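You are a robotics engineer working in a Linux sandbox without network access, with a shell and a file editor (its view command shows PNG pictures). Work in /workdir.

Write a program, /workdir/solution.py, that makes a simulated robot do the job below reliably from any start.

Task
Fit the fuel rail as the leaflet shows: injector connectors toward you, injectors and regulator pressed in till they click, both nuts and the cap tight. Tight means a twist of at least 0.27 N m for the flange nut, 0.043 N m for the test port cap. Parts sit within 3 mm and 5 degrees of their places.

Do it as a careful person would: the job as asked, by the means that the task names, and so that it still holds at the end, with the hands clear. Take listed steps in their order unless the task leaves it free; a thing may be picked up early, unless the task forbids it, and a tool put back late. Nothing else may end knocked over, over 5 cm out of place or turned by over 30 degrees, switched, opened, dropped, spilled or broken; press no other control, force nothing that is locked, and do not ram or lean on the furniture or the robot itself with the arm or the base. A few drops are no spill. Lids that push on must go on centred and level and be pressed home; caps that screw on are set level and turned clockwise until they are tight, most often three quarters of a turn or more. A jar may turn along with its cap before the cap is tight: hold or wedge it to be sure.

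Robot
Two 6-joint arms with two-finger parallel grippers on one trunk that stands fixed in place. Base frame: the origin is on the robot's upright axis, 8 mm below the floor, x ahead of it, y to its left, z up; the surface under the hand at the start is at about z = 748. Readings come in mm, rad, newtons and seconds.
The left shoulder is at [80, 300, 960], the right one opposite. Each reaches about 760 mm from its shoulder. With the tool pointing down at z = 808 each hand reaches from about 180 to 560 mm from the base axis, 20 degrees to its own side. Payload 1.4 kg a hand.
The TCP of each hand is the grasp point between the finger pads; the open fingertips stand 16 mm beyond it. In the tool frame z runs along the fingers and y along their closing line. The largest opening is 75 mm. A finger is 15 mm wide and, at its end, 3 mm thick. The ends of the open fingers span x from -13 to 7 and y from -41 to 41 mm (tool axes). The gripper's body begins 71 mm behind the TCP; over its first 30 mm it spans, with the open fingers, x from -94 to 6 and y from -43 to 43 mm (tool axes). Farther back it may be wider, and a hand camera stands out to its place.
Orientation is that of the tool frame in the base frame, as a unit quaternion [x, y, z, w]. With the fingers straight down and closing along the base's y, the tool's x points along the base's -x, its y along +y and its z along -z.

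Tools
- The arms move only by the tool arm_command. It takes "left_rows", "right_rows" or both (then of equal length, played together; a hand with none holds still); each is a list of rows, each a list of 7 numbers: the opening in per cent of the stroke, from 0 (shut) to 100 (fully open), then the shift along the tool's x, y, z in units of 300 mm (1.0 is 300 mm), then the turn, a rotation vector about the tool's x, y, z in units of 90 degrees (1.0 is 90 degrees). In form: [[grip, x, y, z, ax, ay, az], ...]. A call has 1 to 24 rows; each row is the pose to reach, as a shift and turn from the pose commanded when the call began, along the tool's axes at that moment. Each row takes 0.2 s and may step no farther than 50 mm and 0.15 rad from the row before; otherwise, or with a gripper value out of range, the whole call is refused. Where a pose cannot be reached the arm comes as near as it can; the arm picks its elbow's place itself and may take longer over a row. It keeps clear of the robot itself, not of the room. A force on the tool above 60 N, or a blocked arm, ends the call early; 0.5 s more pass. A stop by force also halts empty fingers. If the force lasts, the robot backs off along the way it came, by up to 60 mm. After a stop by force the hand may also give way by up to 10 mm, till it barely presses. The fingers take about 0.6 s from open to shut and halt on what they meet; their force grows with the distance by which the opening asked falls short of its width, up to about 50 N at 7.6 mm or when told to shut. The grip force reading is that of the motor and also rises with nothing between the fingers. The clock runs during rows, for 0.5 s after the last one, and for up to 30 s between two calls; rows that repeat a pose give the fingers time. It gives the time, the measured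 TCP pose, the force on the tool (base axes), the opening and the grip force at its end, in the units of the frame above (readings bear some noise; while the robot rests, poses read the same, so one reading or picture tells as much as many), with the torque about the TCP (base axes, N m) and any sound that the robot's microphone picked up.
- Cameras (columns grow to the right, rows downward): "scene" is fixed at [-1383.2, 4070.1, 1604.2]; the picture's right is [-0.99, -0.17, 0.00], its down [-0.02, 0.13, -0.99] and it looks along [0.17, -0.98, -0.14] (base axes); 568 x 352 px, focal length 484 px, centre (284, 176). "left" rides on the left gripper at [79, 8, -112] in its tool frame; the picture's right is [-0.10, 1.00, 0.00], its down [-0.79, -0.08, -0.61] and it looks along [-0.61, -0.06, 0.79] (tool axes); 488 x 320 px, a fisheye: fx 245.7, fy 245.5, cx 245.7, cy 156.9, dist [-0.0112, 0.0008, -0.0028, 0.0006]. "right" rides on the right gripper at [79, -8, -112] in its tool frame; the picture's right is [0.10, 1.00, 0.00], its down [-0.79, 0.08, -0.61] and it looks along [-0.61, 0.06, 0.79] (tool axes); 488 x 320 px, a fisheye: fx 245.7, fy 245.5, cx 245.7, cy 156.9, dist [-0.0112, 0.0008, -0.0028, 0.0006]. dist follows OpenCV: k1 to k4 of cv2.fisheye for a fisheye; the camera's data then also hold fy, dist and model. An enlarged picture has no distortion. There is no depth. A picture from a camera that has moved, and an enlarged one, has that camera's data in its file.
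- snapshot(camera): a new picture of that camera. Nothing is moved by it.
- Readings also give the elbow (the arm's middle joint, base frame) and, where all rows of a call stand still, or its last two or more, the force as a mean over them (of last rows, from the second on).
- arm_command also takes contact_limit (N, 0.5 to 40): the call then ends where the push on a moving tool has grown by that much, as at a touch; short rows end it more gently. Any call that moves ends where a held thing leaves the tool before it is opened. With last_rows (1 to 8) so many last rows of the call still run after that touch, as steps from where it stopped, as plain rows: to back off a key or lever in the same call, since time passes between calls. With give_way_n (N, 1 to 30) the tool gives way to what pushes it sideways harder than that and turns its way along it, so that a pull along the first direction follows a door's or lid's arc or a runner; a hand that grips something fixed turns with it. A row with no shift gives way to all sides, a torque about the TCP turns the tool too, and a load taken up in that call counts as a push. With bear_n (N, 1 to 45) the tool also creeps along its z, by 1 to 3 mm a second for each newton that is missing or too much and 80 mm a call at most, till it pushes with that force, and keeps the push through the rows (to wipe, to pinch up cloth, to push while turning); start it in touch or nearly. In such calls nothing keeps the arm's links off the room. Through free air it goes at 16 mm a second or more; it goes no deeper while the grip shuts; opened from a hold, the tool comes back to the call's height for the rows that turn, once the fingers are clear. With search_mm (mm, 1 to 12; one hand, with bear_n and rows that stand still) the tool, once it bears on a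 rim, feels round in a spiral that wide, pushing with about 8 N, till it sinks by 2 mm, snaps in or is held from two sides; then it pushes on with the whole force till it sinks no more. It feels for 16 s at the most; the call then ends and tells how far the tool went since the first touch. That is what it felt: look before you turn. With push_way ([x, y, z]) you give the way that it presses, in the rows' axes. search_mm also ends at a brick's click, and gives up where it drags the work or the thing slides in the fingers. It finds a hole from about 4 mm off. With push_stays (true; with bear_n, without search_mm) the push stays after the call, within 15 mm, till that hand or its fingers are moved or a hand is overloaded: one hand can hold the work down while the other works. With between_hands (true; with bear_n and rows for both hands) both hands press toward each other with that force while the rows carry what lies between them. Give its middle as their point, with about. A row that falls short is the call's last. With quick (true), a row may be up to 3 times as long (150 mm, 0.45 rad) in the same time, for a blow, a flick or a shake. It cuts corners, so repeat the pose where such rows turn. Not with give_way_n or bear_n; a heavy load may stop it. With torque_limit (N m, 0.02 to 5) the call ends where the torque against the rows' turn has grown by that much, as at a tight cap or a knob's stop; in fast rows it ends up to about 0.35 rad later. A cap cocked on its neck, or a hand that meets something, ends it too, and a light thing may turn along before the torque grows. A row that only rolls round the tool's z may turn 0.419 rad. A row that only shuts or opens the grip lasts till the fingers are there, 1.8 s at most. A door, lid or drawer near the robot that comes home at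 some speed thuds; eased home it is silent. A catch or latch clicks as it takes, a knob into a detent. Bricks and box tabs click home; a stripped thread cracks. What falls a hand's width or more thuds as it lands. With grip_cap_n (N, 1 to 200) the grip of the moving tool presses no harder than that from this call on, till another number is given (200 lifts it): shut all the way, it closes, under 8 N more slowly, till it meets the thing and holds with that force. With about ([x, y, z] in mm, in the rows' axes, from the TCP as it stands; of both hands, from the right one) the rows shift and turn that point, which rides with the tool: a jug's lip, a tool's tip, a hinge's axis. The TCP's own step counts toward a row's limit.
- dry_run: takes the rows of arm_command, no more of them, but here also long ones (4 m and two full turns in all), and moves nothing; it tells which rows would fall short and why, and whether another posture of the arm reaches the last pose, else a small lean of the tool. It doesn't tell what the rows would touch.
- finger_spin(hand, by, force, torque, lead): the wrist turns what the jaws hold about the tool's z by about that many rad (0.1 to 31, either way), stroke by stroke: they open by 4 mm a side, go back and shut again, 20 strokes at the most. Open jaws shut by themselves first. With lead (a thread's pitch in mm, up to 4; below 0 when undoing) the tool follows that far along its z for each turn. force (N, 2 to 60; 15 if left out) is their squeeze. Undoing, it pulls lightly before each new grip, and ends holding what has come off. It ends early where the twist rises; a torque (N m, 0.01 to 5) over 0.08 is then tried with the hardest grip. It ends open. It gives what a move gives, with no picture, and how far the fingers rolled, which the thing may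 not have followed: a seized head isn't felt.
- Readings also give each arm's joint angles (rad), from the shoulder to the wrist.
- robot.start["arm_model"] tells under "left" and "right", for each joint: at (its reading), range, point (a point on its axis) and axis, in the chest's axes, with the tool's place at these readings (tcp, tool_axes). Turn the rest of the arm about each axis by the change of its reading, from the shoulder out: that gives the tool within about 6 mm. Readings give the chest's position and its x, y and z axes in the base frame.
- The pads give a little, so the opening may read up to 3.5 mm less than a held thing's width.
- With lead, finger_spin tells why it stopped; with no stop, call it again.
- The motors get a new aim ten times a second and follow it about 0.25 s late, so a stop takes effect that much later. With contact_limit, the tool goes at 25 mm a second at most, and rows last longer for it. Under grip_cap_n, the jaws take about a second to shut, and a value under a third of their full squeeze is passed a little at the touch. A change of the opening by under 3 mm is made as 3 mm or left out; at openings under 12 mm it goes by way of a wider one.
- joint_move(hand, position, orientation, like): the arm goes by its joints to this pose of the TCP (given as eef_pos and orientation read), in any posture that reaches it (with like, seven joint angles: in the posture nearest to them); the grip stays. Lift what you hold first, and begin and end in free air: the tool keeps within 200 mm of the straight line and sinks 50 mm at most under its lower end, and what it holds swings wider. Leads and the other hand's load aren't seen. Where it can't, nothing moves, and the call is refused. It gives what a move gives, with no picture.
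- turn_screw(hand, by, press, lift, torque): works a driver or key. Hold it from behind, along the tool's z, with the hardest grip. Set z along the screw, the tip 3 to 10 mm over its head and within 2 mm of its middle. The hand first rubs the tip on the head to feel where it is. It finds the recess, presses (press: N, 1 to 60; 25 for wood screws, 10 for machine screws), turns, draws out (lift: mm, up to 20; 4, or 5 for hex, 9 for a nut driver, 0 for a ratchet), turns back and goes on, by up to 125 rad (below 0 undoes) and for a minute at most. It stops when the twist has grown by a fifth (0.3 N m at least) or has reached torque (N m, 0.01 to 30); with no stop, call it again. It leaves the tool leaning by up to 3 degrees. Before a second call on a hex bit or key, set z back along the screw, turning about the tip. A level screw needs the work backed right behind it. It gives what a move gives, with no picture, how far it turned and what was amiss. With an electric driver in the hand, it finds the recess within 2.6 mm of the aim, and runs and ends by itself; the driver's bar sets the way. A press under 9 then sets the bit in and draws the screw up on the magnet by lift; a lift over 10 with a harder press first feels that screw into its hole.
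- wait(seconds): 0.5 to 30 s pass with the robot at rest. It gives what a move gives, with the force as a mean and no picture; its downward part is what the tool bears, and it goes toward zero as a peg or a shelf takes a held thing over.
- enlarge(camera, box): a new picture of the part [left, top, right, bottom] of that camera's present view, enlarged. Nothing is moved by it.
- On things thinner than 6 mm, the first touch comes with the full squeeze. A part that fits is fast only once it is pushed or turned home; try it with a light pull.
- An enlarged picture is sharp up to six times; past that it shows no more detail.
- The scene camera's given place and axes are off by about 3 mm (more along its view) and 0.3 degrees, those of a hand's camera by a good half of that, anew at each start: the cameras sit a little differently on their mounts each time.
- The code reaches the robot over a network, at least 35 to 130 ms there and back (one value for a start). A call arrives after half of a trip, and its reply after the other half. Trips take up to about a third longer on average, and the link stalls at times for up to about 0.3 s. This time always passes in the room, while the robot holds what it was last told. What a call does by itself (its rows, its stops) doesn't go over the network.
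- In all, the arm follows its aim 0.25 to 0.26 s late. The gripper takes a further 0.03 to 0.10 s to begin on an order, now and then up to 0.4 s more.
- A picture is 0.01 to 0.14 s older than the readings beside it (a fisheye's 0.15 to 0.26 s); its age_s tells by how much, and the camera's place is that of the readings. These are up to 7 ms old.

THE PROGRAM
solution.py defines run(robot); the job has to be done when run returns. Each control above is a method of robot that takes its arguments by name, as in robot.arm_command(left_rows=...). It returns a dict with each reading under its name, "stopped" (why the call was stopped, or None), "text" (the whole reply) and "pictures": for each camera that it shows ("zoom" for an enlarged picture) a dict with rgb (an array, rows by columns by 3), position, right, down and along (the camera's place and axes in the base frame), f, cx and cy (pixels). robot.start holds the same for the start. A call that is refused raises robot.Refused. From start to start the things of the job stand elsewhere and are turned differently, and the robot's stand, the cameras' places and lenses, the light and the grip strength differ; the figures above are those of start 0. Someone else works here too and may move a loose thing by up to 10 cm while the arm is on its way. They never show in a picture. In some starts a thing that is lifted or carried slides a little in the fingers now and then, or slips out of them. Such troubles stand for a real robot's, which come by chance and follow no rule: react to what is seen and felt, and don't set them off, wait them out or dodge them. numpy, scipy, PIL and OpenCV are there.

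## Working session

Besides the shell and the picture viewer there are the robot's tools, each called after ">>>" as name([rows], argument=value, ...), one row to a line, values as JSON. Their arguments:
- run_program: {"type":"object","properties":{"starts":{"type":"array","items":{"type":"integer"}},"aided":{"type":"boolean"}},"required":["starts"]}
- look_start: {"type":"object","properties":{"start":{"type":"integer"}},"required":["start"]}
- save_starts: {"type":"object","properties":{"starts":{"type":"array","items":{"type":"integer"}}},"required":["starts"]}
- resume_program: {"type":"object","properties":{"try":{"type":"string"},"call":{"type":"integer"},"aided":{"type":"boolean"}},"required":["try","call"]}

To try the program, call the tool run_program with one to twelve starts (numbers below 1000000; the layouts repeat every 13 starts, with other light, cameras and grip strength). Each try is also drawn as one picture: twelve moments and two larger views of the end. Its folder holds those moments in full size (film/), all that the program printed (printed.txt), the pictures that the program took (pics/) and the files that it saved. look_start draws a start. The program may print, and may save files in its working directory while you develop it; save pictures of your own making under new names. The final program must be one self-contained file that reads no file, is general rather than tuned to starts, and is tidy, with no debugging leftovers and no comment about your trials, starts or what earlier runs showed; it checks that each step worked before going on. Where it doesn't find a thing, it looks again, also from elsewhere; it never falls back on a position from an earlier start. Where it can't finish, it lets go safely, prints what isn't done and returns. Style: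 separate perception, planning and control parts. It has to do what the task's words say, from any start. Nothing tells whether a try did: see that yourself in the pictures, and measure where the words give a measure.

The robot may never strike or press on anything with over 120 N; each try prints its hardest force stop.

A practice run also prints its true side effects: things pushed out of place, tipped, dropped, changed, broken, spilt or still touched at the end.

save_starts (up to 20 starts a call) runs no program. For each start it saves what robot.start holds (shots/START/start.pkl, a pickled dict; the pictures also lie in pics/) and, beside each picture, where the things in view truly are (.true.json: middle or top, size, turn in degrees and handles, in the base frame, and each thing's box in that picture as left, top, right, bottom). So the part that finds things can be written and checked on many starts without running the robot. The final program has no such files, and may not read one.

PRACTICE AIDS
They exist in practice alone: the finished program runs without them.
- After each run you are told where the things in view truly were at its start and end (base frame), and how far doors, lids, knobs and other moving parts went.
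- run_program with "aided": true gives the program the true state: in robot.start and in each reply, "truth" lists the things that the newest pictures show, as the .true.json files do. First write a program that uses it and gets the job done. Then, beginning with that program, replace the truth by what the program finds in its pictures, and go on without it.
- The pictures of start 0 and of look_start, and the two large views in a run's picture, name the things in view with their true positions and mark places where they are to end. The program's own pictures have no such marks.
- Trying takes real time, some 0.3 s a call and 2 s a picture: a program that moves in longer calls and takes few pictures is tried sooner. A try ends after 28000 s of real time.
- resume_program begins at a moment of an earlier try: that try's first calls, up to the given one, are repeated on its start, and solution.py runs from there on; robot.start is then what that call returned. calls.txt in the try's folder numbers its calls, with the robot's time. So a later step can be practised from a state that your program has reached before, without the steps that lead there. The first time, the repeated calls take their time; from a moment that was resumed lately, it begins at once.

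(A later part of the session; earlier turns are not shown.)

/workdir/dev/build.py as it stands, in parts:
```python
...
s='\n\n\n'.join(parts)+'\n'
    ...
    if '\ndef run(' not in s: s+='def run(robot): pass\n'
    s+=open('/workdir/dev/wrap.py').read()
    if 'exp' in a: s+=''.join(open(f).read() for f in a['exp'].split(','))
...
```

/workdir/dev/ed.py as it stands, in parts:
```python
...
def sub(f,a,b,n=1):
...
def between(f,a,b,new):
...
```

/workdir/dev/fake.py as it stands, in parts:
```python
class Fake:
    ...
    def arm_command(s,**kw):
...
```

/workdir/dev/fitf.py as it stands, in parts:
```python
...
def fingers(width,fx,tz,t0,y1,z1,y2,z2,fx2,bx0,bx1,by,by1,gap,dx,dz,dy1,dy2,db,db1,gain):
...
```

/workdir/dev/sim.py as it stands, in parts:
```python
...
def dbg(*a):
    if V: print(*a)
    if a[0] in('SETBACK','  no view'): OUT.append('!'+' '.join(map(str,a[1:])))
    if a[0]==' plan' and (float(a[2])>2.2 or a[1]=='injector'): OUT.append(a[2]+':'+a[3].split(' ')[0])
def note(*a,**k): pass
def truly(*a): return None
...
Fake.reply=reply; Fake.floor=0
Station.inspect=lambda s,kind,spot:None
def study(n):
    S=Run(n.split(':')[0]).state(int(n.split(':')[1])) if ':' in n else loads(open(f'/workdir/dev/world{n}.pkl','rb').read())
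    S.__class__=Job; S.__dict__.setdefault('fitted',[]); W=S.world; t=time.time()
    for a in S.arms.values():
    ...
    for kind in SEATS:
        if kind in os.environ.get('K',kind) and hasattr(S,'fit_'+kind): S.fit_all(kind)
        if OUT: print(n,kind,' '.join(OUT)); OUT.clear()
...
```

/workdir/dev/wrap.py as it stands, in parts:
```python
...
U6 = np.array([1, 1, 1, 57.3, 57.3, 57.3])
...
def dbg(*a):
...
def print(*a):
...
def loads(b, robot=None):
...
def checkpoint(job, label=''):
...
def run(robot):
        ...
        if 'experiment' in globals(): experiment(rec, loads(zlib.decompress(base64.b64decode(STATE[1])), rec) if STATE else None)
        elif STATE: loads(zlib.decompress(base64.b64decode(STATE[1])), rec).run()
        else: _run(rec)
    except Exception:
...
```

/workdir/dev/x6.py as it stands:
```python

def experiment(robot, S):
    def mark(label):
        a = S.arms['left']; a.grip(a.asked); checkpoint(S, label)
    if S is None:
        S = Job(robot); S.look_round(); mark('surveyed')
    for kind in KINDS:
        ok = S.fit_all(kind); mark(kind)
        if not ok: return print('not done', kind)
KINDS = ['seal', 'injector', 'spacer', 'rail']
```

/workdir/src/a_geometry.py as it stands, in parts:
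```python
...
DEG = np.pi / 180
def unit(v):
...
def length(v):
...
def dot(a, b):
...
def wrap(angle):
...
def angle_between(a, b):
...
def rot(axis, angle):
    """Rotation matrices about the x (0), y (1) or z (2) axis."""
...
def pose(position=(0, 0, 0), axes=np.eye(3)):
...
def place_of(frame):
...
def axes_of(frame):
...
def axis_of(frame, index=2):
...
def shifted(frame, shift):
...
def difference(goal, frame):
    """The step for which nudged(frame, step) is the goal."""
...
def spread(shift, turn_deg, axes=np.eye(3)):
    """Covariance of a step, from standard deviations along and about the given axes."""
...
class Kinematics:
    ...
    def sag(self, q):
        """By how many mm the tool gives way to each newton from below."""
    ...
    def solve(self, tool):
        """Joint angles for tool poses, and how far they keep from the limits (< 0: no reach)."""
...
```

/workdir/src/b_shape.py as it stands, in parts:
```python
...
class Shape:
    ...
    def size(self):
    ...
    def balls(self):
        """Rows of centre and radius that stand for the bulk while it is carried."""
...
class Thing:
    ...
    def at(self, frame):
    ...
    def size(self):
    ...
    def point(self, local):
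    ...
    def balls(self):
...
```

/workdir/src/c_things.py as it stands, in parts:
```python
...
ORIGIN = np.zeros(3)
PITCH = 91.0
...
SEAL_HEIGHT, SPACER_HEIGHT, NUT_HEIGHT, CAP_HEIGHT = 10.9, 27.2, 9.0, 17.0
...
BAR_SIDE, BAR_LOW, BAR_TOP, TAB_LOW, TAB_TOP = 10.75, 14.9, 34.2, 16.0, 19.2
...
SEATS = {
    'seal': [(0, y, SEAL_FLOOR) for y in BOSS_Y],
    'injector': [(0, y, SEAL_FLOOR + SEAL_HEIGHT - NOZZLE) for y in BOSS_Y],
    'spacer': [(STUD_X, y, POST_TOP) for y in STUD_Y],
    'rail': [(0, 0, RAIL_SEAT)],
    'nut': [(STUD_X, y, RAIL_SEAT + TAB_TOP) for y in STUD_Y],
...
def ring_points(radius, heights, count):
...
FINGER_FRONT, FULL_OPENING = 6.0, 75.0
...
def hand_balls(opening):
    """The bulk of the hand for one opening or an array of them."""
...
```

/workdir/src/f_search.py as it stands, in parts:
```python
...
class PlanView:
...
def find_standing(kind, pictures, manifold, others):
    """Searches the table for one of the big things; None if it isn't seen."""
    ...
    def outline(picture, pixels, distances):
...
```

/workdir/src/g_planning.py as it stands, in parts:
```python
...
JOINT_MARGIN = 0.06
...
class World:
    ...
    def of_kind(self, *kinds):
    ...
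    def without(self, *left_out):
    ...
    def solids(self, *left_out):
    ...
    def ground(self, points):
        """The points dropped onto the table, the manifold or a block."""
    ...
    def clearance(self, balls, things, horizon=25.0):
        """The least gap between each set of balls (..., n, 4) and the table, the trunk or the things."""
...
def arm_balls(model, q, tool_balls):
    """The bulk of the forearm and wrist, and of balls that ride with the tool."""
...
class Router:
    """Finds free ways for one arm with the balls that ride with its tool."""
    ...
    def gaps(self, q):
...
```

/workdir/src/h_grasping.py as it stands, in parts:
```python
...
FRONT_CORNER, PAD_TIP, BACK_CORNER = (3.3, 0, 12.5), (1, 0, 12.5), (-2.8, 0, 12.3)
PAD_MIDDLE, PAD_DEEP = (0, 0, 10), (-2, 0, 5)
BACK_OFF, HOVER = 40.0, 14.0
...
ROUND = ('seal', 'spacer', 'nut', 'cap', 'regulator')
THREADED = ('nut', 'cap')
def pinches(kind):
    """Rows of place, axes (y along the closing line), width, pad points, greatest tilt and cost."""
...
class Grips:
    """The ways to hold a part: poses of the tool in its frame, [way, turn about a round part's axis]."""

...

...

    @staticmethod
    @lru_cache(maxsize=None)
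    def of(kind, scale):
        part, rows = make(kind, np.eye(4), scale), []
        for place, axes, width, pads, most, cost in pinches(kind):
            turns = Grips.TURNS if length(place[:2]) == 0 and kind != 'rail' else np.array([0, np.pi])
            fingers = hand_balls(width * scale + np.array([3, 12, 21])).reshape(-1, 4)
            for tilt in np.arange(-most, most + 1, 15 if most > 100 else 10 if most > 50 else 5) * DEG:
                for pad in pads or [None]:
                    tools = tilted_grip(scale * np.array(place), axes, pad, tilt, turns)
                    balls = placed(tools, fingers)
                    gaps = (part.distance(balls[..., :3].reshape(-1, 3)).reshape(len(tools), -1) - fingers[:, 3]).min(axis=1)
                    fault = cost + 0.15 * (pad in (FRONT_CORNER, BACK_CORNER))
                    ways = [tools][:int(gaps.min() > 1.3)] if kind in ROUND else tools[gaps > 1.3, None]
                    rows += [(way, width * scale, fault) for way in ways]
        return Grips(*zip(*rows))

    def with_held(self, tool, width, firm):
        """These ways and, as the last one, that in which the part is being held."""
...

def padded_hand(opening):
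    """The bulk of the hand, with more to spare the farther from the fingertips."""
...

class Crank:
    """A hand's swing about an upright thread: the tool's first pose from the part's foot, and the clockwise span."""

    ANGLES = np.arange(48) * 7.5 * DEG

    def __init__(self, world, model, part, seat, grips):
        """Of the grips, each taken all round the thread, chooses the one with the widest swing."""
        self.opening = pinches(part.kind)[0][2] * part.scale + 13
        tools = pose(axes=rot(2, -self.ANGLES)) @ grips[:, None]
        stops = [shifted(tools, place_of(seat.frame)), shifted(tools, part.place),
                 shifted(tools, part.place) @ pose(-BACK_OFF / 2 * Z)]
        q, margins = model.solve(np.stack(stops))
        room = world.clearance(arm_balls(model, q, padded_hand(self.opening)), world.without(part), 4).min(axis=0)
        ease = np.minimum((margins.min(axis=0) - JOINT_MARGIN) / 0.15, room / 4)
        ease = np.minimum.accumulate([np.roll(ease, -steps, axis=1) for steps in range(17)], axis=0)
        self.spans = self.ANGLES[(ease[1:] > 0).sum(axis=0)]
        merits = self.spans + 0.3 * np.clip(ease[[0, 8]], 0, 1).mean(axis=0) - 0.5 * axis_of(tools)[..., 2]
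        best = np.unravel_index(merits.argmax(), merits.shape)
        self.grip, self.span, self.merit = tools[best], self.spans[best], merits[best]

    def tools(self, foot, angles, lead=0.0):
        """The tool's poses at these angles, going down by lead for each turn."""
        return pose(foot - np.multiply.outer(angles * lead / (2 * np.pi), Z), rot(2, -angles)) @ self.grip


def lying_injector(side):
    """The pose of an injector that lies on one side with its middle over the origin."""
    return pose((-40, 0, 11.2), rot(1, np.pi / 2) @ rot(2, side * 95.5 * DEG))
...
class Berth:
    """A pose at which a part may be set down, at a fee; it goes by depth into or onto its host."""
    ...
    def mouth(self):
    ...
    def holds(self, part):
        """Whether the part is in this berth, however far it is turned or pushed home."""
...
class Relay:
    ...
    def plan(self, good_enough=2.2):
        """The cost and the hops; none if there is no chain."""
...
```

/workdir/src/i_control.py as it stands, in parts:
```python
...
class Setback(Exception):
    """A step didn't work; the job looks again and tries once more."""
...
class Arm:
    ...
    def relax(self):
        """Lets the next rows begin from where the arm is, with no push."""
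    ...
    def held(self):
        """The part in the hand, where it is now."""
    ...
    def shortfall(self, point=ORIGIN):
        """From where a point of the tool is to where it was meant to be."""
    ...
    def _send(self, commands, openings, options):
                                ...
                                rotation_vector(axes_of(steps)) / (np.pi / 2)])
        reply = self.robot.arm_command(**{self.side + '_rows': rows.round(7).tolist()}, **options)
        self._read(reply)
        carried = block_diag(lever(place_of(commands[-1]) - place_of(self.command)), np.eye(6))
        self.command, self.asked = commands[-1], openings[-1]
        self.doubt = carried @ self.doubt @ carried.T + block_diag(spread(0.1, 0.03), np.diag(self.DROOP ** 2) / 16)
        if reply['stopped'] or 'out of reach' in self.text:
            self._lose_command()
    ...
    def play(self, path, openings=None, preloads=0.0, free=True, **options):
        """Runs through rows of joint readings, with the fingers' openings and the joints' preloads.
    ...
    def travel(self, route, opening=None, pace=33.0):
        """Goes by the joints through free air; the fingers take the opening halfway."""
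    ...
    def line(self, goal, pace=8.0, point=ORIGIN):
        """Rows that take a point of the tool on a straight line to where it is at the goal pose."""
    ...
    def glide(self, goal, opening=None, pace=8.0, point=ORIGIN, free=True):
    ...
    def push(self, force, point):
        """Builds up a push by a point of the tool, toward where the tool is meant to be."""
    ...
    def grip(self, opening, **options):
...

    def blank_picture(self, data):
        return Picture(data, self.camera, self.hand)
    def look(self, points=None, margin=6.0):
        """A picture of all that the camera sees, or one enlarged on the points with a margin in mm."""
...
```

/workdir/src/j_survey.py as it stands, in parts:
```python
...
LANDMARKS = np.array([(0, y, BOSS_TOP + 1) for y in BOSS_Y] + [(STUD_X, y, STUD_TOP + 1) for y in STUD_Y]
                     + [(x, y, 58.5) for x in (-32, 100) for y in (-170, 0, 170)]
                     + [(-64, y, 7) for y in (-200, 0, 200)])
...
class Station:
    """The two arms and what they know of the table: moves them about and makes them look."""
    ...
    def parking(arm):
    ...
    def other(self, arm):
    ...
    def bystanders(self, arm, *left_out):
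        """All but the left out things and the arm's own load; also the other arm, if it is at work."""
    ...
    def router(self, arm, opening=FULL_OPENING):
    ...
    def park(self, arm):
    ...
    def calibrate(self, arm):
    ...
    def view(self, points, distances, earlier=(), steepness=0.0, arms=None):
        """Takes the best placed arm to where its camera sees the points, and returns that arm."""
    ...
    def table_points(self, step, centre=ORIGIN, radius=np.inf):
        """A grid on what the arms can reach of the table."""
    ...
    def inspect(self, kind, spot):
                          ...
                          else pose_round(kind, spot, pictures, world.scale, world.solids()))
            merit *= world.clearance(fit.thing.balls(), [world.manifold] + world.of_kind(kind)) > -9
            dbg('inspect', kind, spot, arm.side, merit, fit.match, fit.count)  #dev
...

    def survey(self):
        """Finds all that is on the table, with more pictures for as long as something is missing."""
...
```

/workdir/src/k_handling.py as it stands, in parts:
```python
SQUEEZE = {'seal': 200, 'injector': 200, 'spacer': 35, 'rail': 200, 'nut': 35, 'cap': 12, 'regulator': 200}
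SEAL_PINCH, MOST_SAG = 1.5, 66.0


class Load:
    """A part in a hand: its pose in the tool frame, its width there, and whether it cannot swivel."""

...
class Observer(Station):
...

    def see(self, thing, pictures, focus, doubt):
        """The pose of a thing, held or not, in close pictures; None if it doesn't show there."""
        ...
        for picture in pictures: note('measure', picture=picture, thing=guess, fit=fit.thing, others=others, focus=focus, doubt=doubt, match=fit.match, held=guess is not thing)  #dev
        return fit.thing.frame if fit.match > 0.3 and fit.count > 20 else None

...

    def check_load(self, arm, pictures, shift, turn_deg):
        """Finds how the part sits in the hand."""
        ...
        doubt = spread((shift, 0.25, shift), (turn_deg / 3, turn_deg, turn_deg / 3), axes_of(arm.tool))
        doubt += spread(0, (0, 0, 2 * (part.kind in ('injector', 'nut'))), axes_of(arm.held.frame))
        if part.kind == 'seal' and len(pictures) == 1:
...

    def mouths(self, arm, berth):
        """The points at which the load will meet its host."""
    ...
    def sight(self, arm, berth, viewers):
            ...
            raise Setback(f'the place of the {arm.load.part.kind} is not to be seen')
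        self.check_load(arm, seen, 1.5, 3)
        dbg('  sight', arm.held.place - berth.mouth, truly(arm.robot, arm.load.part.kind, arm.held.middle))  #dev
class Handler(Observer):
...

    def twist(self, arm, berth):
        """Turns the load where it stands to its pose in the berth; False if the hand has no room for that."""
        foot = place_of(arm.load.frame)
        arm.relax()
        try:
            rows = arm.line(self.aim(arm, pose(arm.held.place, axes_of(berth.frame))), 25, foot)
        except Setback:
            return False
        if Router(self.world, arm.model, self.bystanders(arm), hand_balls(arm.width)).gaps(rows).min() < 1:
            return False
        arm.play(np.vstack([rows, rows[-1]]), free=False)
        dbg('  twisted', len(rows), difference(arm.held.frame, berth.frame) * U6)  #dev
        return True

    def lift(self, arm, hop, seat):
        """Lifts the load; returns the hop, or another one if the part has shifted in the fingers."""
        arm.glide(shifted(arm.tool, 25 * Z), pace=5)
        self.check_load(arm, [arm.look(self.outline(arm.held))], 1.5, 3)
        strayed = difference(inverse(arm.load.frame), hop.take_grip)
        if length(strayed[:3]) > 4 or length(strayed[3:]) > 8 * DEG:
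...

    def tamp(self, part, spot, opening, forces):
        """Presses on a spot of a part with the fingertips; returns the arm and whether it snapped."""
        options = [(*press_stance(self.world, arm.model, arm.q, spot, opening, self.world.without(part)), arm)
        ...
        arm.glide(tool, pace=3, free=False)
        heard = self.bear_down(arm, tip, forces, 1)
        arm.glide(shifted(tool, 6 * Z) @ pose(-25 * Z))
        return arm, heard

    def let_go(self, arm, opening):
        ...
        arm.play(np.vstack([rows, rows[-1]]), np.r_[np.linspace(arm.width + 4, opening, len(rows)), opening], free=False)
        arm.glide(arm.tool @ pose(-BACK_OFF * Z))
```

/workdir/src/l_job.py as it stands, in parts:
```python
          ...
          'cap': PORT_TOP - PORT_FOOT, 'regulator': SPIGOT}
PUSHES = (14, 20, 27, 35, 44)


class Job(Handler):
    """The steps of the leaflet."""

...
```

View /workdir/pics/a.png

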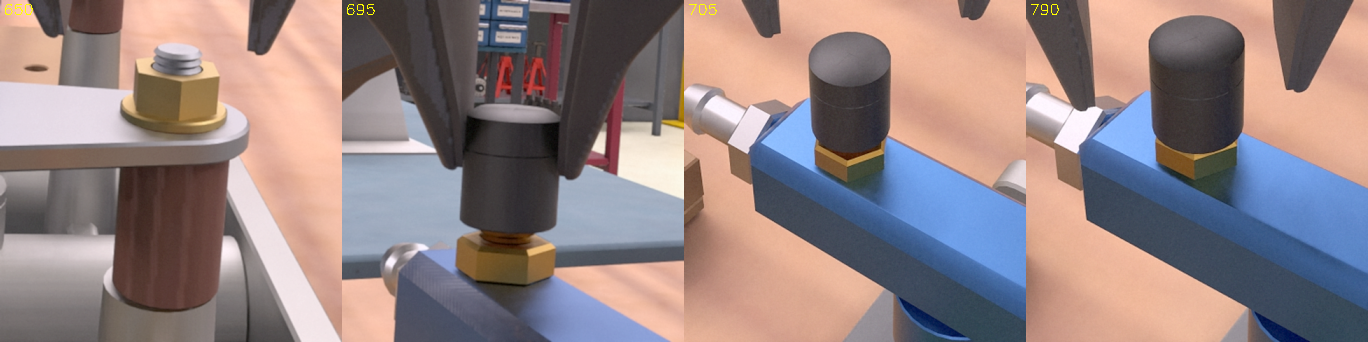

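```bash
cd /workdir
python3 - <<'E'
exec(open('/workdir/dev/ed.py').read())
between('src/h_grasping.py','class Crank:','def lying_injector','''class Crank:
    """A hand's swing about an upright thread: the tool's first pose from the part's foot, and the clockwise span."""

    ANGLES = np.arange(48) * 7.5 * DEG

    def __init__(self, world, model, part, seat, held=None):
        """Begins with the held grip, if one is given; else with the grip that allows the widest swing."""
        self.opening = pinches(part.kind)[0][2] * part.scale + 13
        grips = Grips.of(part.kind, round(part.scale, 3)).tools[:, :1] if held is None else held[None, None]
        tools = pose(axes=rot(2, -self.ANGLES)) @ grips
        stops = [shifted(tools, place_of(seat.frame)), shifted(tools, part.place),
                 shifted(tools, part.place) @ pose(-BACK_OFF / 2 * Z)]
        q, margins = model.solve(np.stack(stops))
        room = world.clearance(arm_balls(model, q, padded_hand(self.opening)), world.without(part), 4).min(axis=0)
        ease = np.minimum((margins.min(axis=0) - JOINT_MARGIN) / 0.15, room / 4)
        ease = np.minimum.accumulate([np.roll(ease, -steps, axis=1) for steps in range(17)], axis=0)
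        spans = self.ANGLES[(ease[1:] > 0).sum(axis=0)]
        merits = spans + 0.3 * np.clip(ease[[0, 8]], 0, 1).mean(axis=0) - 0.5 * axis_of(tools)[..., 2]
        best = np.unravel_index(merits.argmax() if held is None else 0, merits.shape)
        self.grip, self.span, self.merit = tools[best], spans[best], merits[best]

    def tools(self, foot, angles=0.0, lead=0.0):
        """The tool's poses at these angles, going down by lead for each turn."""
        return pose(foot - np.multiply.outer(angles * lead / (2 * np.pi), Z), rot(2, -angles)) @ self.grip


''')
sub('src/i_control.py',"""        reply = self.robot.arm_command(**{self.side + '_rows': rows.round(7).tolist()}, **options)
""","""        try:
            reply = self.robot.arm_command(**{self.side + '_rows': rows.round(7).tolist()}, **options)
        except self.robot.Refused as refusal:
            self.relax()
            raise Setback(f'the {self.side} arm refused: {refusal}') from refusal
""")
sub('src/k_handling.py','''    def mouths(self, arm, berth):''','''    def review(self, arm, part, host, doubt):
        """Measures, against its host, how a part sits that the arm has just let go of."""
        pictures = [arm.look(np.vstack([self.outline(part), part.place + ring_points(18, [-18, 0], 6)]), 5)]
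        self.register(arm, host, pictures, part.place, spread(0.8, 0.25))
        frame = self.see(part, pictures, part.place, doubt)
        if frame is None:
            raise Setback(f'the {part.kind} is not where it was put')
        part.frame = frame

    def mouths(self, arm, berth):''')
between('src/k_handling.py','    def twist(self','    def lift(','''    def twist(self, arm, berth):
        """Turns the load where it stands to its pose in the berth; False if the hand has no room for that."""
        for _ in range(3):
            self.check_load(arm, [arm.look(self.outline(arm.held))], 1.5, 3, 6)
            goal = self.aim(arm, pose(arm.held.place, axes_of(berth.frame)))
            if length(difference(goal, arm.tool)[3:]) < 1.2 * DEG:
                break
            arm.relax()
            try:
                rows = arm.line(goal, 25, place_of(arm.load.frame))
            except Setback:
                return False
            if Router(self.world, arm.model, self.bystanders(arm), hand_balls(arm.width)).gaps(rows).min() < 1:
                return False
            arm.play(np.vstack([rows, rows[-1]]), free=False)
            dbg('  twisted', len(rows), difference(arm.held.frame, berth.frame) * U6)  #dev
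        return True

''')
sub('src/k_handling.py','def check_load(self, arm, pictures, shift, turn_deg):','def check_load(self, arm, pictures, shift, turn_deg, spin_deg):')
sub('src/k_handling.py',"(0, 0, 2 * (part.kind in ('injector', 'nut')))","(0, 0, spin_deg * (part.kind in ('injector', 'nut')))")
sub('src/k_handling.py',"self.check_load(arm, seen, 1.5, 3)","self.check_load(arm, seen, 1.5, 3, 2)")
sub('src/k_handling.py',"[arm.look(self.outline(arm.held))], 1.5, 3)\n","[arm.look(self.outline(arm.held))], 1.5, 3, 5)\n")
sub('src/k_handling.py','''        arm.glide(arm.tool @ pose(-BACK_OFF * Z))
''','''        self.retreat(arm)

    @staticmethod
    def retreat(arm):
        """Draws an open hand back along its fingers, as far as the arm can."""
        for back in (BACK_OFF, 25, 12):
            with suppress(Setback):
                return arm.glide(arm.tool @ pose(-back * Z))


class Fastener(Handler):
    """Screws parts on with the fingers, stroke by stroke, with the hand swinging round the thread."""

    def swing(self, arm, crank, part, start, end, pace=45.0):
        """Turns the part clockwise; returns the twist (N m) that the arm feels about the thread at the end."""
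        rows = arm.rows(crank.tools(part.place, np.linspace(start, end, 17), LEADS[part.kind] * part.scale), pace)
        try:
            arm.play(np.vstack([rows, rows[-1]]), free=False)
        except Setback:
            if arm.width > 5:
                raise
        return arm.torque[2] + np.cross(place_of(arm.tool) - part.place, arm.force)[2] / 1000

    def start_thread(self, part, seat):
        """Sets a part level on its thread and gives it a first turn."""
        arm, hop = self.deliver(part, seat)
        self.park(self.other(arm))
        part.frame = frame = shifted(seat.frame, THREAD_LENGTHS[part.kind] * part.scale * Z)
        crank = Crank(self.world, arm.model, part, seat, shifted(self.aim(arm, frame), -part.place))
        arm.glide(crank.tools(part.place), pace=3, free=False)
        self.swing(arm, crank, part, 0, crank.span, 30)
        self.let_go(arm, hop.put_opening)
        part.frame = frame

    def tighten(self, arm, crank, part, idle):
        """One stroke with the hardest grip, in short steps; True once the twist is well over what is asked for."""
        angle, twists = 0.0, [0.0, 0.0]
        while angle < crank.span and min(twists[-2:]) < 1.5 * NUT_TWIST and arm.width > 5:
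            step = min(np.interp(twists[-1], (0.1, 1.5 * NUT_TWIST), (20, 4)) * DEG, crank.span - angle)
            twists.append(self.swing(arm, crank, part, angle, angle + step, 25) - idle)
            angle += step
        dbg('  twists', np.array(twists[2:]), 'idle %.2f' % idle, arm.width)  #dev
        return min(twists[-2:]) >= 1.5 * NUT_TWIST

    def run_down(self, arm, crank, part, seat):
        """Makes strokes until a nut is felt to be tight, or a cap no longer sinks under the slipping fingers."""
        lead = LEADS[part.kind] * part.scale
        per_turn = int(np.ceil(2 * np.pi / crank.span - 0.01))
        heights, idles = [], [0.1]
        for _ in range(12 * per_turn):
            heights.append((part.place - place_of(seat.frame))[2])
            stalled = len(heights) > per_turn and heights[-1 - per_turn] - heights[-1] < 0.3 * lead
            if stalled and heights[-1] > 2.5:
                break
            if stalled and part.kind == 'cap':
                return
            firm = part.kind == 'nut' and (heights[-1] < 1.3 or stalled)
            self.home_in(arm, crank.tools(part.place), np.array(PAD_TIP))
            arm.shut(200 if firm else RUNNING_SQUEEZE[part.kind], crank.opening - 10)
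            if not firm:
                idles.append(self.swing(arm, crank, part, 0, crank.span))
            elif self.tighten(arm, crank, part, np.median(idles)):
                return
            dbg('  stroke h %.2f T %.2f' % (heights[-1], idles[-1]), arm.width, arm.shortfall(), truly(arm.robot, part.kind, part.at(seat.frame).middle))  #dev
            arm.relax()
            turned = -difference(arm.tool, crank.tools(part.place))[5]
            rows = arm.rows(crank.tools(part.place, np.linspace(turned, 0, 17)), 48)
            arm.play(np.vstack([arm.intended, arm.intended, rows, rows[-1]]), crank.opening)
            self.review(arm, part, seat.host, spread((0.05, 0.05, 0.8), (0.1, 0.1, 30)))
        raise Setback(f'the {part.kind} does not run down its thread')

    def screw_on(self, part, seat):
        if not seat.holds(part):
            self.start_thread(part, seat)
        crank, arm = max(((Crank(self.world, arm.model, part, seat), arm) for arm in self.arms.values()),
                         key=lambda option: option[0].merit)
        dbg(' crank', arm.side, crank.span / DEG, angle_between(axis_of(crank.grip), -Z) / DEG)  #dev
        if not crank.span:
            raise Setback(f'no hand can turn the {part.kind}')
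        self.go_to(arm, crank.tools(part.place) @ pose(-BACK_OFF / 2 * Z), crank.opening)
        self.register(arm, seat.host, [arm.look(seat.mouth[None], 85)], seat.mouth, spread(2.5, 0.3))
        self.review(arm, part, seat.host, spread((0.3, 0.3, 1.5), (0.1, 0.1, 30)))
        self.run_down(arm, crank, part, seat)
        arm.relax()
        arm.play([arm.intended] * 3, crank.opening)
        self.retreat(arm)
        return arm
''')
sub('src/k_handling.py','''SEAL_PINCH, MOST_SAG = 1.5, 66.0
''','''SEAL_PINCH, MOST_SAG = 1.5, 66.0
LEADS, THREAD_LENGTHS = {'nut': 1.25, 'cap': 0.8}, {'nut': 8.8, 'cap': 2.4}
NUT_TWIST = 0.27
RUNNING_SQUEEZE = {'nut': 8, 'cap': 14}    # on the cap, the pads then slip at about three times the twist asked for
''')
sub('src/i_control.py','''    def blank_picture(''','''    def shut(self, squeeze, width):
        """Shuts the fingers with a squeeze in N; gently shut, they need a second call to come within the width."""
        self.grip(0, grip_cap_n=squeeze)
        if self.width > width:
            self.grip(0)

    def blank_picture(''')
between('src/l_job.py','class Job(',None,'''class Job(Fastener):
    """The steps of the leaflet."""

    def __init__(self, robot):
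        super().__init__(robot)
        self.fitted, self.clicked = [], set()

    def seats(self, kind):
        """The seats of that kind, the one farthest from the arms first."""
        manifold = self.world.manifold
        host = self.world.of_kind('rail')[0] if kind in ('cap', 'regulator') else manifold
        seats = [Berth(pose(place, axes_of(manifold.frame)), 0.0, host, DEPTHS[kind] * manifold.scale)
                 for place in manifold.point(SEATS[kind])]
        return sorted(seats, key=lambda seat: -min(length(seat.mouth - arm.kinematics.base) for arm in self.arms.values()))

    def free_seats(self, kind):
        return [seat for seat in self.seats(kind) if not any(part.kind == kind and seat.holds(part) for part in self.fitted)]

    def level(self, part, top, radius, forces):
        """Presses down the high side of a part that sits aslant."""
        lean = axis_of(part.frame) * [1, 1, 0]
        if part.kind == 'rail':
            lean = dot(lean, axis_of(part.frame, 1)) * axis_of(part.frame, 1)
        return self.tamp(part, part.point(top * Z) - radius * part.scale * unit(lean), 0, forces)

    def fit_seal(self, part, seat):
        if not seat.holds(part):
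            arm, hop = self.deliver(part, Berth(shifted(seat.frame, 2 * Z), 0.0, seat.host, seat.depth - 2))
            self.let_go(arm, hop.put_opening)
        elif angle_between(axis_of(part.frame), Z) > 2 * DEG:
            return self.level(part, SEAL_HEIGHT, 9.5, [24])
        return self.tamp(part, part.at(seat.frame).point(SEAL_HEIGHT * Z), 15 * part.scale, [20])

    def fit_injector(self, part, seat):
        arm, hop = self.deliver(part, seat)
        if hop.firm and self.press(arm, seat, PUSHES[:3 if part in self.clicked else None]):
            self.clicked.add(part)
        if hop.firm and part not in self.clicked:
            raise Setback(f'the {part.kind} has not clicked')
        self.let_go(arm, hop.put_opening)
        return arm

    def fit_spacer(self, part, seat):
        arm, hop = self.deliver(part, seat)
        self.lower(arm, seat, 2)
        self.let_go(arm, hop.put_opening)
        return arm

    def fit_rail(self, part, seat):
        if seat.holds(part):
            return self.level(part, BAR_TOP, PITCH, PUSHES[2:])
        arm, hop = self.deliver(part, seat)
        self.press(arm, seat, PUSHES[:4])
        self.let_go(arm, hop.put_opening)
        return arm

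    def judge(self, arm, part, seat, strictness):
        """Counts a part as fitted if it is seen within that share of the limits."""
        part.frame = seat.frame
        self.review(arm, part, seat.host, spread(1, (0.4, 1, 0.2) if part.kind == 'rail' else 4))
        miss = difference(part.frame, seat.frame)
        turn = angle_between(axis_of(part.frame), Z) if part.kind in ROUND else length(miss[3:])
        shift = length(miss[:3]) + (part.kind == 'rail') * PITCH * abs(axis_of(part.frame, 1)[2])
        dbg('RESULT', '%.1f mm %.1f deg' % (shift, turn / DEG), truly(arm.robot, part.kind, part.at(seat.frame).middle, self.world))  #dev
        if max(shift / SHIFT_LIMIT, turn / TURN_LIMIT / strictness) < 1 and (part in self.clicked or part.kind not in CLICKING):
            part.frame = seat.frame
            self.fitted.append(part)

    def fit(self, part, seat, strictness):
        step = {'seal': self.fit_seal, 'injector': self.fit_injector, 'spacer': self.fit_spacer, 'rail': self.fit_rail,
                'nut': self.screw_on, 'cap': self.screw_on, 'regulator': self.fit_injector}[part.kind]
        self.judge(step(part, seat), part, seat, strictness)

    def recover(self, part):
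        """After a setback: frees the hands, or lifts a part that is still held, and looks for the part anew."""
        for arm in self.arms.values():
            if arm.load and arm.width > arm.load.width - 6:
                arm.glide(shifted(arm.tool, 22 * Z))
                return
            arm.load = None
            if self.router(arm, arm.width).gaps(arm.q) < 10:
                arm.relax()
                arm.play([arm.intended] * 3, min(arm.width + 12, FULL_OPENING), free=False)
                self.retreat(arm)
        self.relocate(part)

    def fit_all(self, kind):
        """Fills the seats of one kind; False if that fails in spite of several attempts at one seat."""
        attempts = 0
        while self.free_seats(kind) and attempts < MOST_ATTEMPTS:
            seats = self.free_seats(kind)
            parts = ([arm.load.part for arm in self.arms.values() if arm.load]
                     or [part for part in self.world.of_kind(kind) if part not in self.fitted] or self.seek(kind))
            if not parts:
                return False
            part, seat = min(((part, seat) for part in parts for seat in seats),
                             key=lambda pair: (not pair[1].holds(pair[0]), seats.index(pair[1]), pair[0].place[0]))
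            try:
                self.fit(part, seat, 0.55 if attempts < 3 else 1.0)
            except Setback as setback:
                dbg('SETBACK', setback)  #dev
                with suppress(Setback):
                    self.recover(part)
            attempts = 0 if part in self.fitted else attempts + 1
        return not self.free_seats(kind)

    def look_round(self):
        for arm in self.arms.values():
            arm.travel([self.parking(arm)])
        for arm in self.arms.values():
            self.calibrate(arm)
        self.survey()

    def wind_up(self):
        """Puts back what a hand still holds, and takes both hands clear."""
        for arm in self.arms.values():
            if arm.load:
                berth = Berth(arm.load.part.frame)
                with suppress(Setback):
                    self.set_down(arm, self.plan(arm.load.part, berth, arm))
                with suppress(Setback):
                    self.lower(arm, berth, 0)
                    self.let_go(arm, arm.width + 12)
        for arm in self.arms.values():
            with suppress(Setback):
                self.park(arm)

    def undone(self):
        counts = {kind: len(seats) - sum(part.kind == kind for part in self.fitted) for kind, seats in SEATS.items()}
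        return [f'{count} {kind}' for kind, count in counts.items() if count]


def run(robot):
    job = Job(robot)
    try:
        job.look_round()
        all(job.fit_all(kind) for kind in SEATS)
    except Setback as setback:
        print('Stopped:', setback)
    job.wind_up()
    print('Not fitted: ' + ', '.join(job.undone()) if job.undone() else 'The fuel rail is fitted.')
''')
sub('src/l_job.py','PUSHES = (14, 20, 27, 35, 44)\n',"PUSHES = (14, 20, 27, 35, 44)\nCLICKING = ('injector', 'regulator')\nSHIFT_LIMIT, TURN_LIMIT = 3.0, 5 * DEG\nMOST_ATTEMPTS = 8\n")
sub('src/k_handling.py','''        heard = self.bear_down(arm, tip, forces, 1)
        arm.glide(shifted(tool, 6 * Z) @ pose(-25 * Z))
        return arm, heard''','''        self.bear_down(arm, tip, forces)
        arm.glide(shifted(tool, 6 * Z) @ pose(-25 * Z))
        return arm''')
sub('src/k_handling.py','returns the arm and whether it snapped.','returns the arm.')
between('src/k_handling.py','    @staticmethod\n    def bear_down','    def tamp(','''    @staticmethod
    def bear_down(arm, point, forces):
        """Pushes down by a point of the tool, harder and harder, until a snap is heard; tells whether it was."""
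        heard = 'snap' in arm.text
        for force in np.unique(np.minimum(forces, MOST_SAG / arm.kinematics.sag(arm.q))):
            if not heard:
                arm.push(-force * Z, point)
                heard = 'snap' in arm.text
                dbg('  press %.0f' % force, difference(arm.tool @ pose(point), arm.intended_tool @ pose(point)) * U6, arm.force, arm.width)  #dev
        arm.push(ORIGIN, point)
        return heard or 'snap' in arm.text

    def press(self, arm, seat, forces):
        """Pushes the load down to its seat; tells whether it snapped."""
        self.lower(arm, seat, 0)
        return self.bear_down(arm, np.array(PAD_MIDDLE), forces)

''')
sub('src/j_survey.py','''    def survey(self):''','''    def seek(self, kind, near=None):
        """Looks for a lost part round about a place, then all over the table; returns a list with it, or an empty one."""
        world, pictures, tried = self.world, [], []
        areas = [(near, 140, 2), (near, 140, 4), (ORIGIN, np.inf, 2), (ORIGIN, np.inf, 4)]
        for centre, radius, times in areas[2 * (near is None):]:
            self.cover(self.table_points(25, centre, radius) + 16 * Z, pictures, times)
            if kind == 'rail':
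                part = find_standing(kind, pictures, world.manifold, world.solids())
                world.things += filter(None, [part])
            else:
                part = self.hunt(kind, pictures, tried, centre, radius)
            if part:
                return [part]
        return []

    def relocate(self, part):
        """Finds out where a part has got to."""
        self.world.things.remove(part)
        found = part.kind != 'rail' and self.inspect(part.kind, part.middle)
        if found:
            part.frame = found.frame
            self.world.things.append(part)
        else:
            self.seek(part.kind, part.middle)

    def survey(self):''')
E
head -22 src/a_geometry.py; sed -n '/^def seen_share/,/^def attitudes/p' src/f_search.py; sed -n '/    def tint/,/    def depth/p' src/d_vision.py
```

```text
"""Fits a fuel rail to its manifold with two arms and their hand cameras.

The file has five parts: geometry, shapes of the things, perception, planning
and control, and the job itself.  Lengths are in mm, angles in rad unless named
otherwise, and a pose is a 4 x 4 matrix.
"""
import re
from functools import cached_property, lru_cache

import cv2
import numpy as np
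from scipy import fft
from scipy.linalg import block_diag
from scipy.optimize import least_squares
from scipy.spatial import ConvexHull
from scipy.spatial.transform import Rotation

# =============================================================================
# Geometry
# =============================================================================

X, Y, Z = np.eye(3)
def seen_share(pictures, places, others, evidence):
    """The mean of evidence(picture, pixels, distances) over the pictures that show each place."""
    total, count = np.zeros(len(places)), np.zeros(len(places))
    for picture in pictures:
        distances = length(places - picture.eye)
        rows = np.flatnonzero(picture.shows(picture.project(places)) & (distances < 600))
        rows = rows[picture.sees(places[rows], others, hand=False)]
        weight = np.minimum(330 / distances[rows], 1) ** 2
        total[rows] += weight * evidence(picture, picture.project(places[rows]), distances[rows])
        count[rows] += weight
    return total / (count + 0.7)


def tint_share(pictures, places, others, colour):
    return seen_share(pictures, places, others, lambda picture, pixels, _: picture.sample(
        cv2.GaussianBlur(picture.tint(colour), (0, 0), 3), pixels))


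def green_spots(pictures, table, others, count):
    """Places above the table that look green in all pictures, the clearest first."""
    places = []
    for picture in pictures:
        _, _, sizes, middles = cv2.connectedComponentsWithStats((picture.tint('green') > 0.5).astype(np.uint8))
        rays = picture.rays(middles[1:][sizes[1:, 4] > 5])
        rays = rays[rays[:, 2] < -0.2]
        places += [picture.eye + rays * (table + z - picture.eye[2]) / rays[:, 2:] for z in range(8, 130, 3)]
    places = np.vstack(places)
    places = places[((places[:, :2] > TABLE_LOW) & (places[:, :2] < TABLE_HIGH)).all(axis=1)]
    places = places[np.all([thing.distance(places) > 3 for thing in others], axis=0)]
    scores = tint_share(pictures, places, others, 'green')
    dbg('green', scores[summits(places, scores, 30, count)])  #dev
    return places[summits(places, scores - 0.2, 30, count)]


def round_spots(pictures, places, radius, colour, others, count):
    """The places at which a ball of that colour shows best in all pictures."""
    angles = np.arange(16) * np.pi / 8
    ring = np.column_stack([np.cos(angles), np.sin(angles)])
    pattern = np.column_stack([np.cos(2 * angles), np.sin(2 * angles)]) / len(ring)

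    def outline(picture, pixels, distances):
        rim = pixels[:, None] + (radius * picture.focal[0] / distances)[:, None, None] * ring
        tint = picture.sample(picture.tint(colour), (rim + pixels[:, None]) / 2).mean(axis=1)
        return tint * np.maximum(dot(picture.sample(picture.edge_field(1.5)[..., :2], rim), pattern), 0).sum(axis=1)

    places = places[np.all([thing.distance(places) > 0.7 * radius for thing in others], axis=0)]
    scores = seen_share(pictures, places, others, outline)
    dbg('round', scores[summits(places, scores, 1.5 * radius, count)])  #dev
    return places[summits(places, scores, 1.5 * radius, count)]


def attitudes(tilts_deg, turns, rolls=1):
    def tint(self, colour):
        """From 0 to 1, how clearly each pixel has the colour."""
        if colour not in self._fields:
            r, g, b = np.moveaxis(cv2.GaussianBlur(self.rgb.astype(np.float32), (0, 0), 0.7), -1, 0)
            excess = {'green': (g - np.maximum(r, 0.9 * b)) / (g + 15) - 0.14,
                      'red': (r - 1.5 * np.maximum(g, b)) / (r + 15) - 0.15,
                      'dark': 0.3 * (0.8 - np.maximum(r, g) / np.percentile(r, 70)),
                      'brass': (np.minimum(r, 1.25 * g) - 1.3 * b) / (r + 15),
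                      'orange': (r - g - b) / (r + 15) - 0.06,
                      'blue': (b - np.maximum(g, 1.4 * r)) / (b + 15) - 0.14}[colour]
            self._fields[colour] = np.clip(excess / 0.14, 0, 1)
        return self._fields[colour]

    def depth(self, others=()):
```

```bash
cd /workdir && python3 - <<'E'
exec(open('/workdir/dev/ed.py').read())
sub('src/a_geometry.py','import re\n','import re  #dev\nfrom contextlib import suppress\n')
between('src/j_survey.py','    def relocate(self','    def survey(','')
sub('src/k_handling.py','def see(self, thing, pictures, focus, doubt):','def see(self, thing, pictures, focus, doubt, least=0.3):')
sub('src/k_handling.py','fit.match > 0.3 and','fit.match > least and')
sub('src/k_handling.py','''    def mouths(self, arm, berth):''','''    def relocate(self, part):
        """Makes sure that a part is where it is believed to be, or else finds out where it has got to."""
        top = self.outline(part)[:, 2].max() + 2
        with suppress(Setback):
            arm = self.view(part.middle * [1, 1, 0] + ring_points(0.2 * part.size.max(), [top], 6), (220, 280, 340))
            frame = self.see(part, [arm.look(self.outline(part), 12)], part.middle, spread(4, 4), 0.6)
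            if frame is not None:
                part.frame = shifted(frame, part.middle - part.at(frame).middle)
                return
        self.world.things.remove(part)
        found = part.kind != 'rail' and self.inspect(part.kind, part.middle)
        if found:
            self.world.things.append(found)
        else:
            self.seek(part.kind, part.middle)

    def mouths(self, arm, berth):''')
sub('src/l_job.py','''            arm.load = None
            if self.router''','''            if arm.load:
                fall = self.world.ground(arm.held.middle[None])[0] - arm.held.middle + part.size.min() / 2 * Z
                part.frame, arm.load = shifted(arm.held.frame, fall * (fall[2] < -part.size.max() / 2)), None
            if self.router''')
sub('src/j_survey.py',"merit *= world.clearance(fit.thing.balls(), [world.manifold] + world.of_kind(kind)) > -9","""seated = length((world.manifold.point(SEATS[kind]) - fit.thing.place)[:, :2]).min() < 6
            merit *= world.clearance(fit.thing.balls(), [world.manifold][seated:] + world.of_kind(kind)) > -9""".replace('[seated:]','[int(seated):]'))
sub('dev/sim.py',"Station.inspect=","""_rv=Observer.review
def review(s,arm,part,host,doubt):
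    _rv(s,arm,part,host,doubt)
    if part.kind in THREADED: part.frame=shifted(part.frame,-Z*min(3,part.place[2]-s.world.manifold.point(SEATS[part.kind])[0,2]))
Observer.review=review
_t=Fastener.tighten
Fastener.tighten=lambda s,a,c,p,i:_t(s,a,c,p,-1)
Station.seek=lambda *a:[]
Station.inspect=""")
sub('dev/sim.py'," and hasattr(S,'fit_'+kind)","")
sub('dev/sim.py',"S.__dict__.setdefault('fitted',[]);","S.__dict__.setdefault('fitted',[]); S.clicked=set();")
sub('dev/sim.py',"if a[0] in('SETBACK','  no view'): OUT.append('!'+' '.join(map(str,a[1:])))","if a[0] in('SETBACK','  no view') and (t:='!'+' '.join(map(str,a[1:]))) not in OUT: OUT.append(t)\n    if a[0]==' crank' and a[2]<100: OUT.append('span%d'%a[2])")
sub('dev/sim.py',"if a[0]==' plan' and (float(a[2])>2.2 or a[1]=='injector')","if a[0]==' plan' and 4<float(a[2])<99")
sub('dev/wrap.py',"        elif STATE: loads(zlib.decompress(base64.b64decode(STATE[1])), rec).run()\n","")
open('dev/x6.py','w').write('''
def experiment(robot, S):
    def mark(label):
        a = min(S.arms.values(), key=lambda a: bool(a.load)); a.grip(a.asked); checkpoint(S, label)
    if S is None:
        S = Job(robot); S.look_round(); mark('surveyed')
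    S.__dict__.setdefault('clicked', set())
    for kind in KINDS:
        if not S.free_seats(kind): continue
        ok = S.fit_all(kind); mark(kind)
        if not ok: break
    S.wind_up(); print('UNDONE', S.undone())
    if S.fitted:
        a = S.view(S.world.manifold.point(LANDMARKS) + 90 * Z, (340, 420)); a.look(S.world.manifold.point(LANDMARKS) + 60 * Z, 30); S.park(a)
KINDS = list(SEATS)
''')
E
grep -n "re\.\(match\|sub\|search\|findall\)" src/*; python3 dev/build.py exp=dev/x6.py; time sh dev/par.sh dev/sim.py
```

```text
3084 lines
0 injector 4.72:Lw14@-21,47(24/0>90/90)boss 4.97:Lw22@0,21(30/4>30/5)ly381,183 !there is no way to bring the injector to its place
0 33s 317 calls
1 injector 4.34:Lw22@0,32(15/3>15/5)ly435,81 4.48:Lw22@0,28(14/3>15/5)ly454,47 6.20:Rw16@0,71(15/8>80/0)boss
1 regulator 4.39:Rw40@1,29(33/15>29/0)ly272,-170
1 55s 417 calls
2 injector !there is no way to bring the injector to its place
2 regulator 4.48:Rw40@2,29(33/29>14/0)ly368,-191
2 32s 358 calls
3 injector 5.41:Lw16@0,72(41/12>49/0)boss 6.17:Lw13@0,8(34/18>35/20)ly548,178
3 37s 377 calls
4 injector 4.38:Lw22@0,28(30/3>59/0)boss 4.19:Lw14@-20,47(9/0>90/90)boss !there is no way to bring the injector to its place
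4 rail !there is no way to bring the rail to its place
4 regulator 5.16:Rw34@0,38(31/29>10/0)ly403,-13 !the right arm finds no way
4 37s 320 calls
5 injector 4.39:Lw22@0,29(48/23>44/0)boss 5.02:Lw14@-20,47(9/0>90/90)boss 6.64:Lw13@0,10(25/25>24/24)ly486,204 4.29:Rw14@-20,47(50/0>90/90)boss !there is no way to bring the injector to its place
5 rail !there is no way to bring the rail to its place
5 nut span97
5 regulator !there is no way to bring the regulator to its place
5 42s 334 calls
6 injector 4.88:Lw14@-21,47(10/0>90/90)boss 5.48:Lw22@0,27(30/4>30/5)ly404,-36
6 regulator !there is no way to bring the regulator to its place
6 51s 363 calls
7 injector 4.27:Lw14@-21,47(5/0>90/90)boss 6.37:Lw22@0,27(29/5>30/5)ly416,264 4.13:Lw40@-8,45(30/5>59/0)boss 7.13:Lw16@0,72(42/14>49/0)up384,224
7 rail !there is no way to bring the rail to its place
7 regulator !there is no way to bring the regulator to its place
7 32s 340 calls
8 injector 6.43:Lw22@0,27(35/19>35/20)ly385,137 !the left arm finds no way 5.43:Lw22@0,27(30/4>30/5)ly380,120 !there is no way to bring the injector to its place
8 46s 362 calls
9 injector 4.44:Lw14@-21,47(19/0>90/90)boss 7.54:Lw22@0,27(28/20>28/24)ly373,293 5.54:Lw14@-23,47(25/0>24/0)ly487,300
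9 49s 383 calls
10 injector 4.41:Lw22@0,32(4/4>5/5)ly392,327 4.39:Lw14@-21,47(52/0>90/90)boss 6.36:Lw13@0,11(27/27>41/39)ly402,319
10 40s 362 calls
11 injector 6.84:Lw22@0,27(27/23>28/24)ly422,199 4.24:Lw14@-21,47(33/0>90/90)boss
11 regulator 5.13:Rw40@2,28(28/28>0/0)ly413,-12
11 33s 375 calls
Traceback (most recent call last):
  File "/workdir/dev/sim.py", line 48, in <module>
    if ':' in n or os.path.exists(f'/workdir/dev/world{n}.pkl'): study(n)
                                                                 ~~~~~^^^
  File "/workdir/dev/sim.py", line 33, in study
    S.__class__=Job; S.__dict__.setdefault('fitted',[]); S.clicked=set(); W=S.world; t=time.time()
    ^^^^^^^^^^^
TypeError: __class__ assignment only supported for mutable types or ModuleType subclasses
real	4m46.372s
user	7m54.929s
sys	0m7.122s
```

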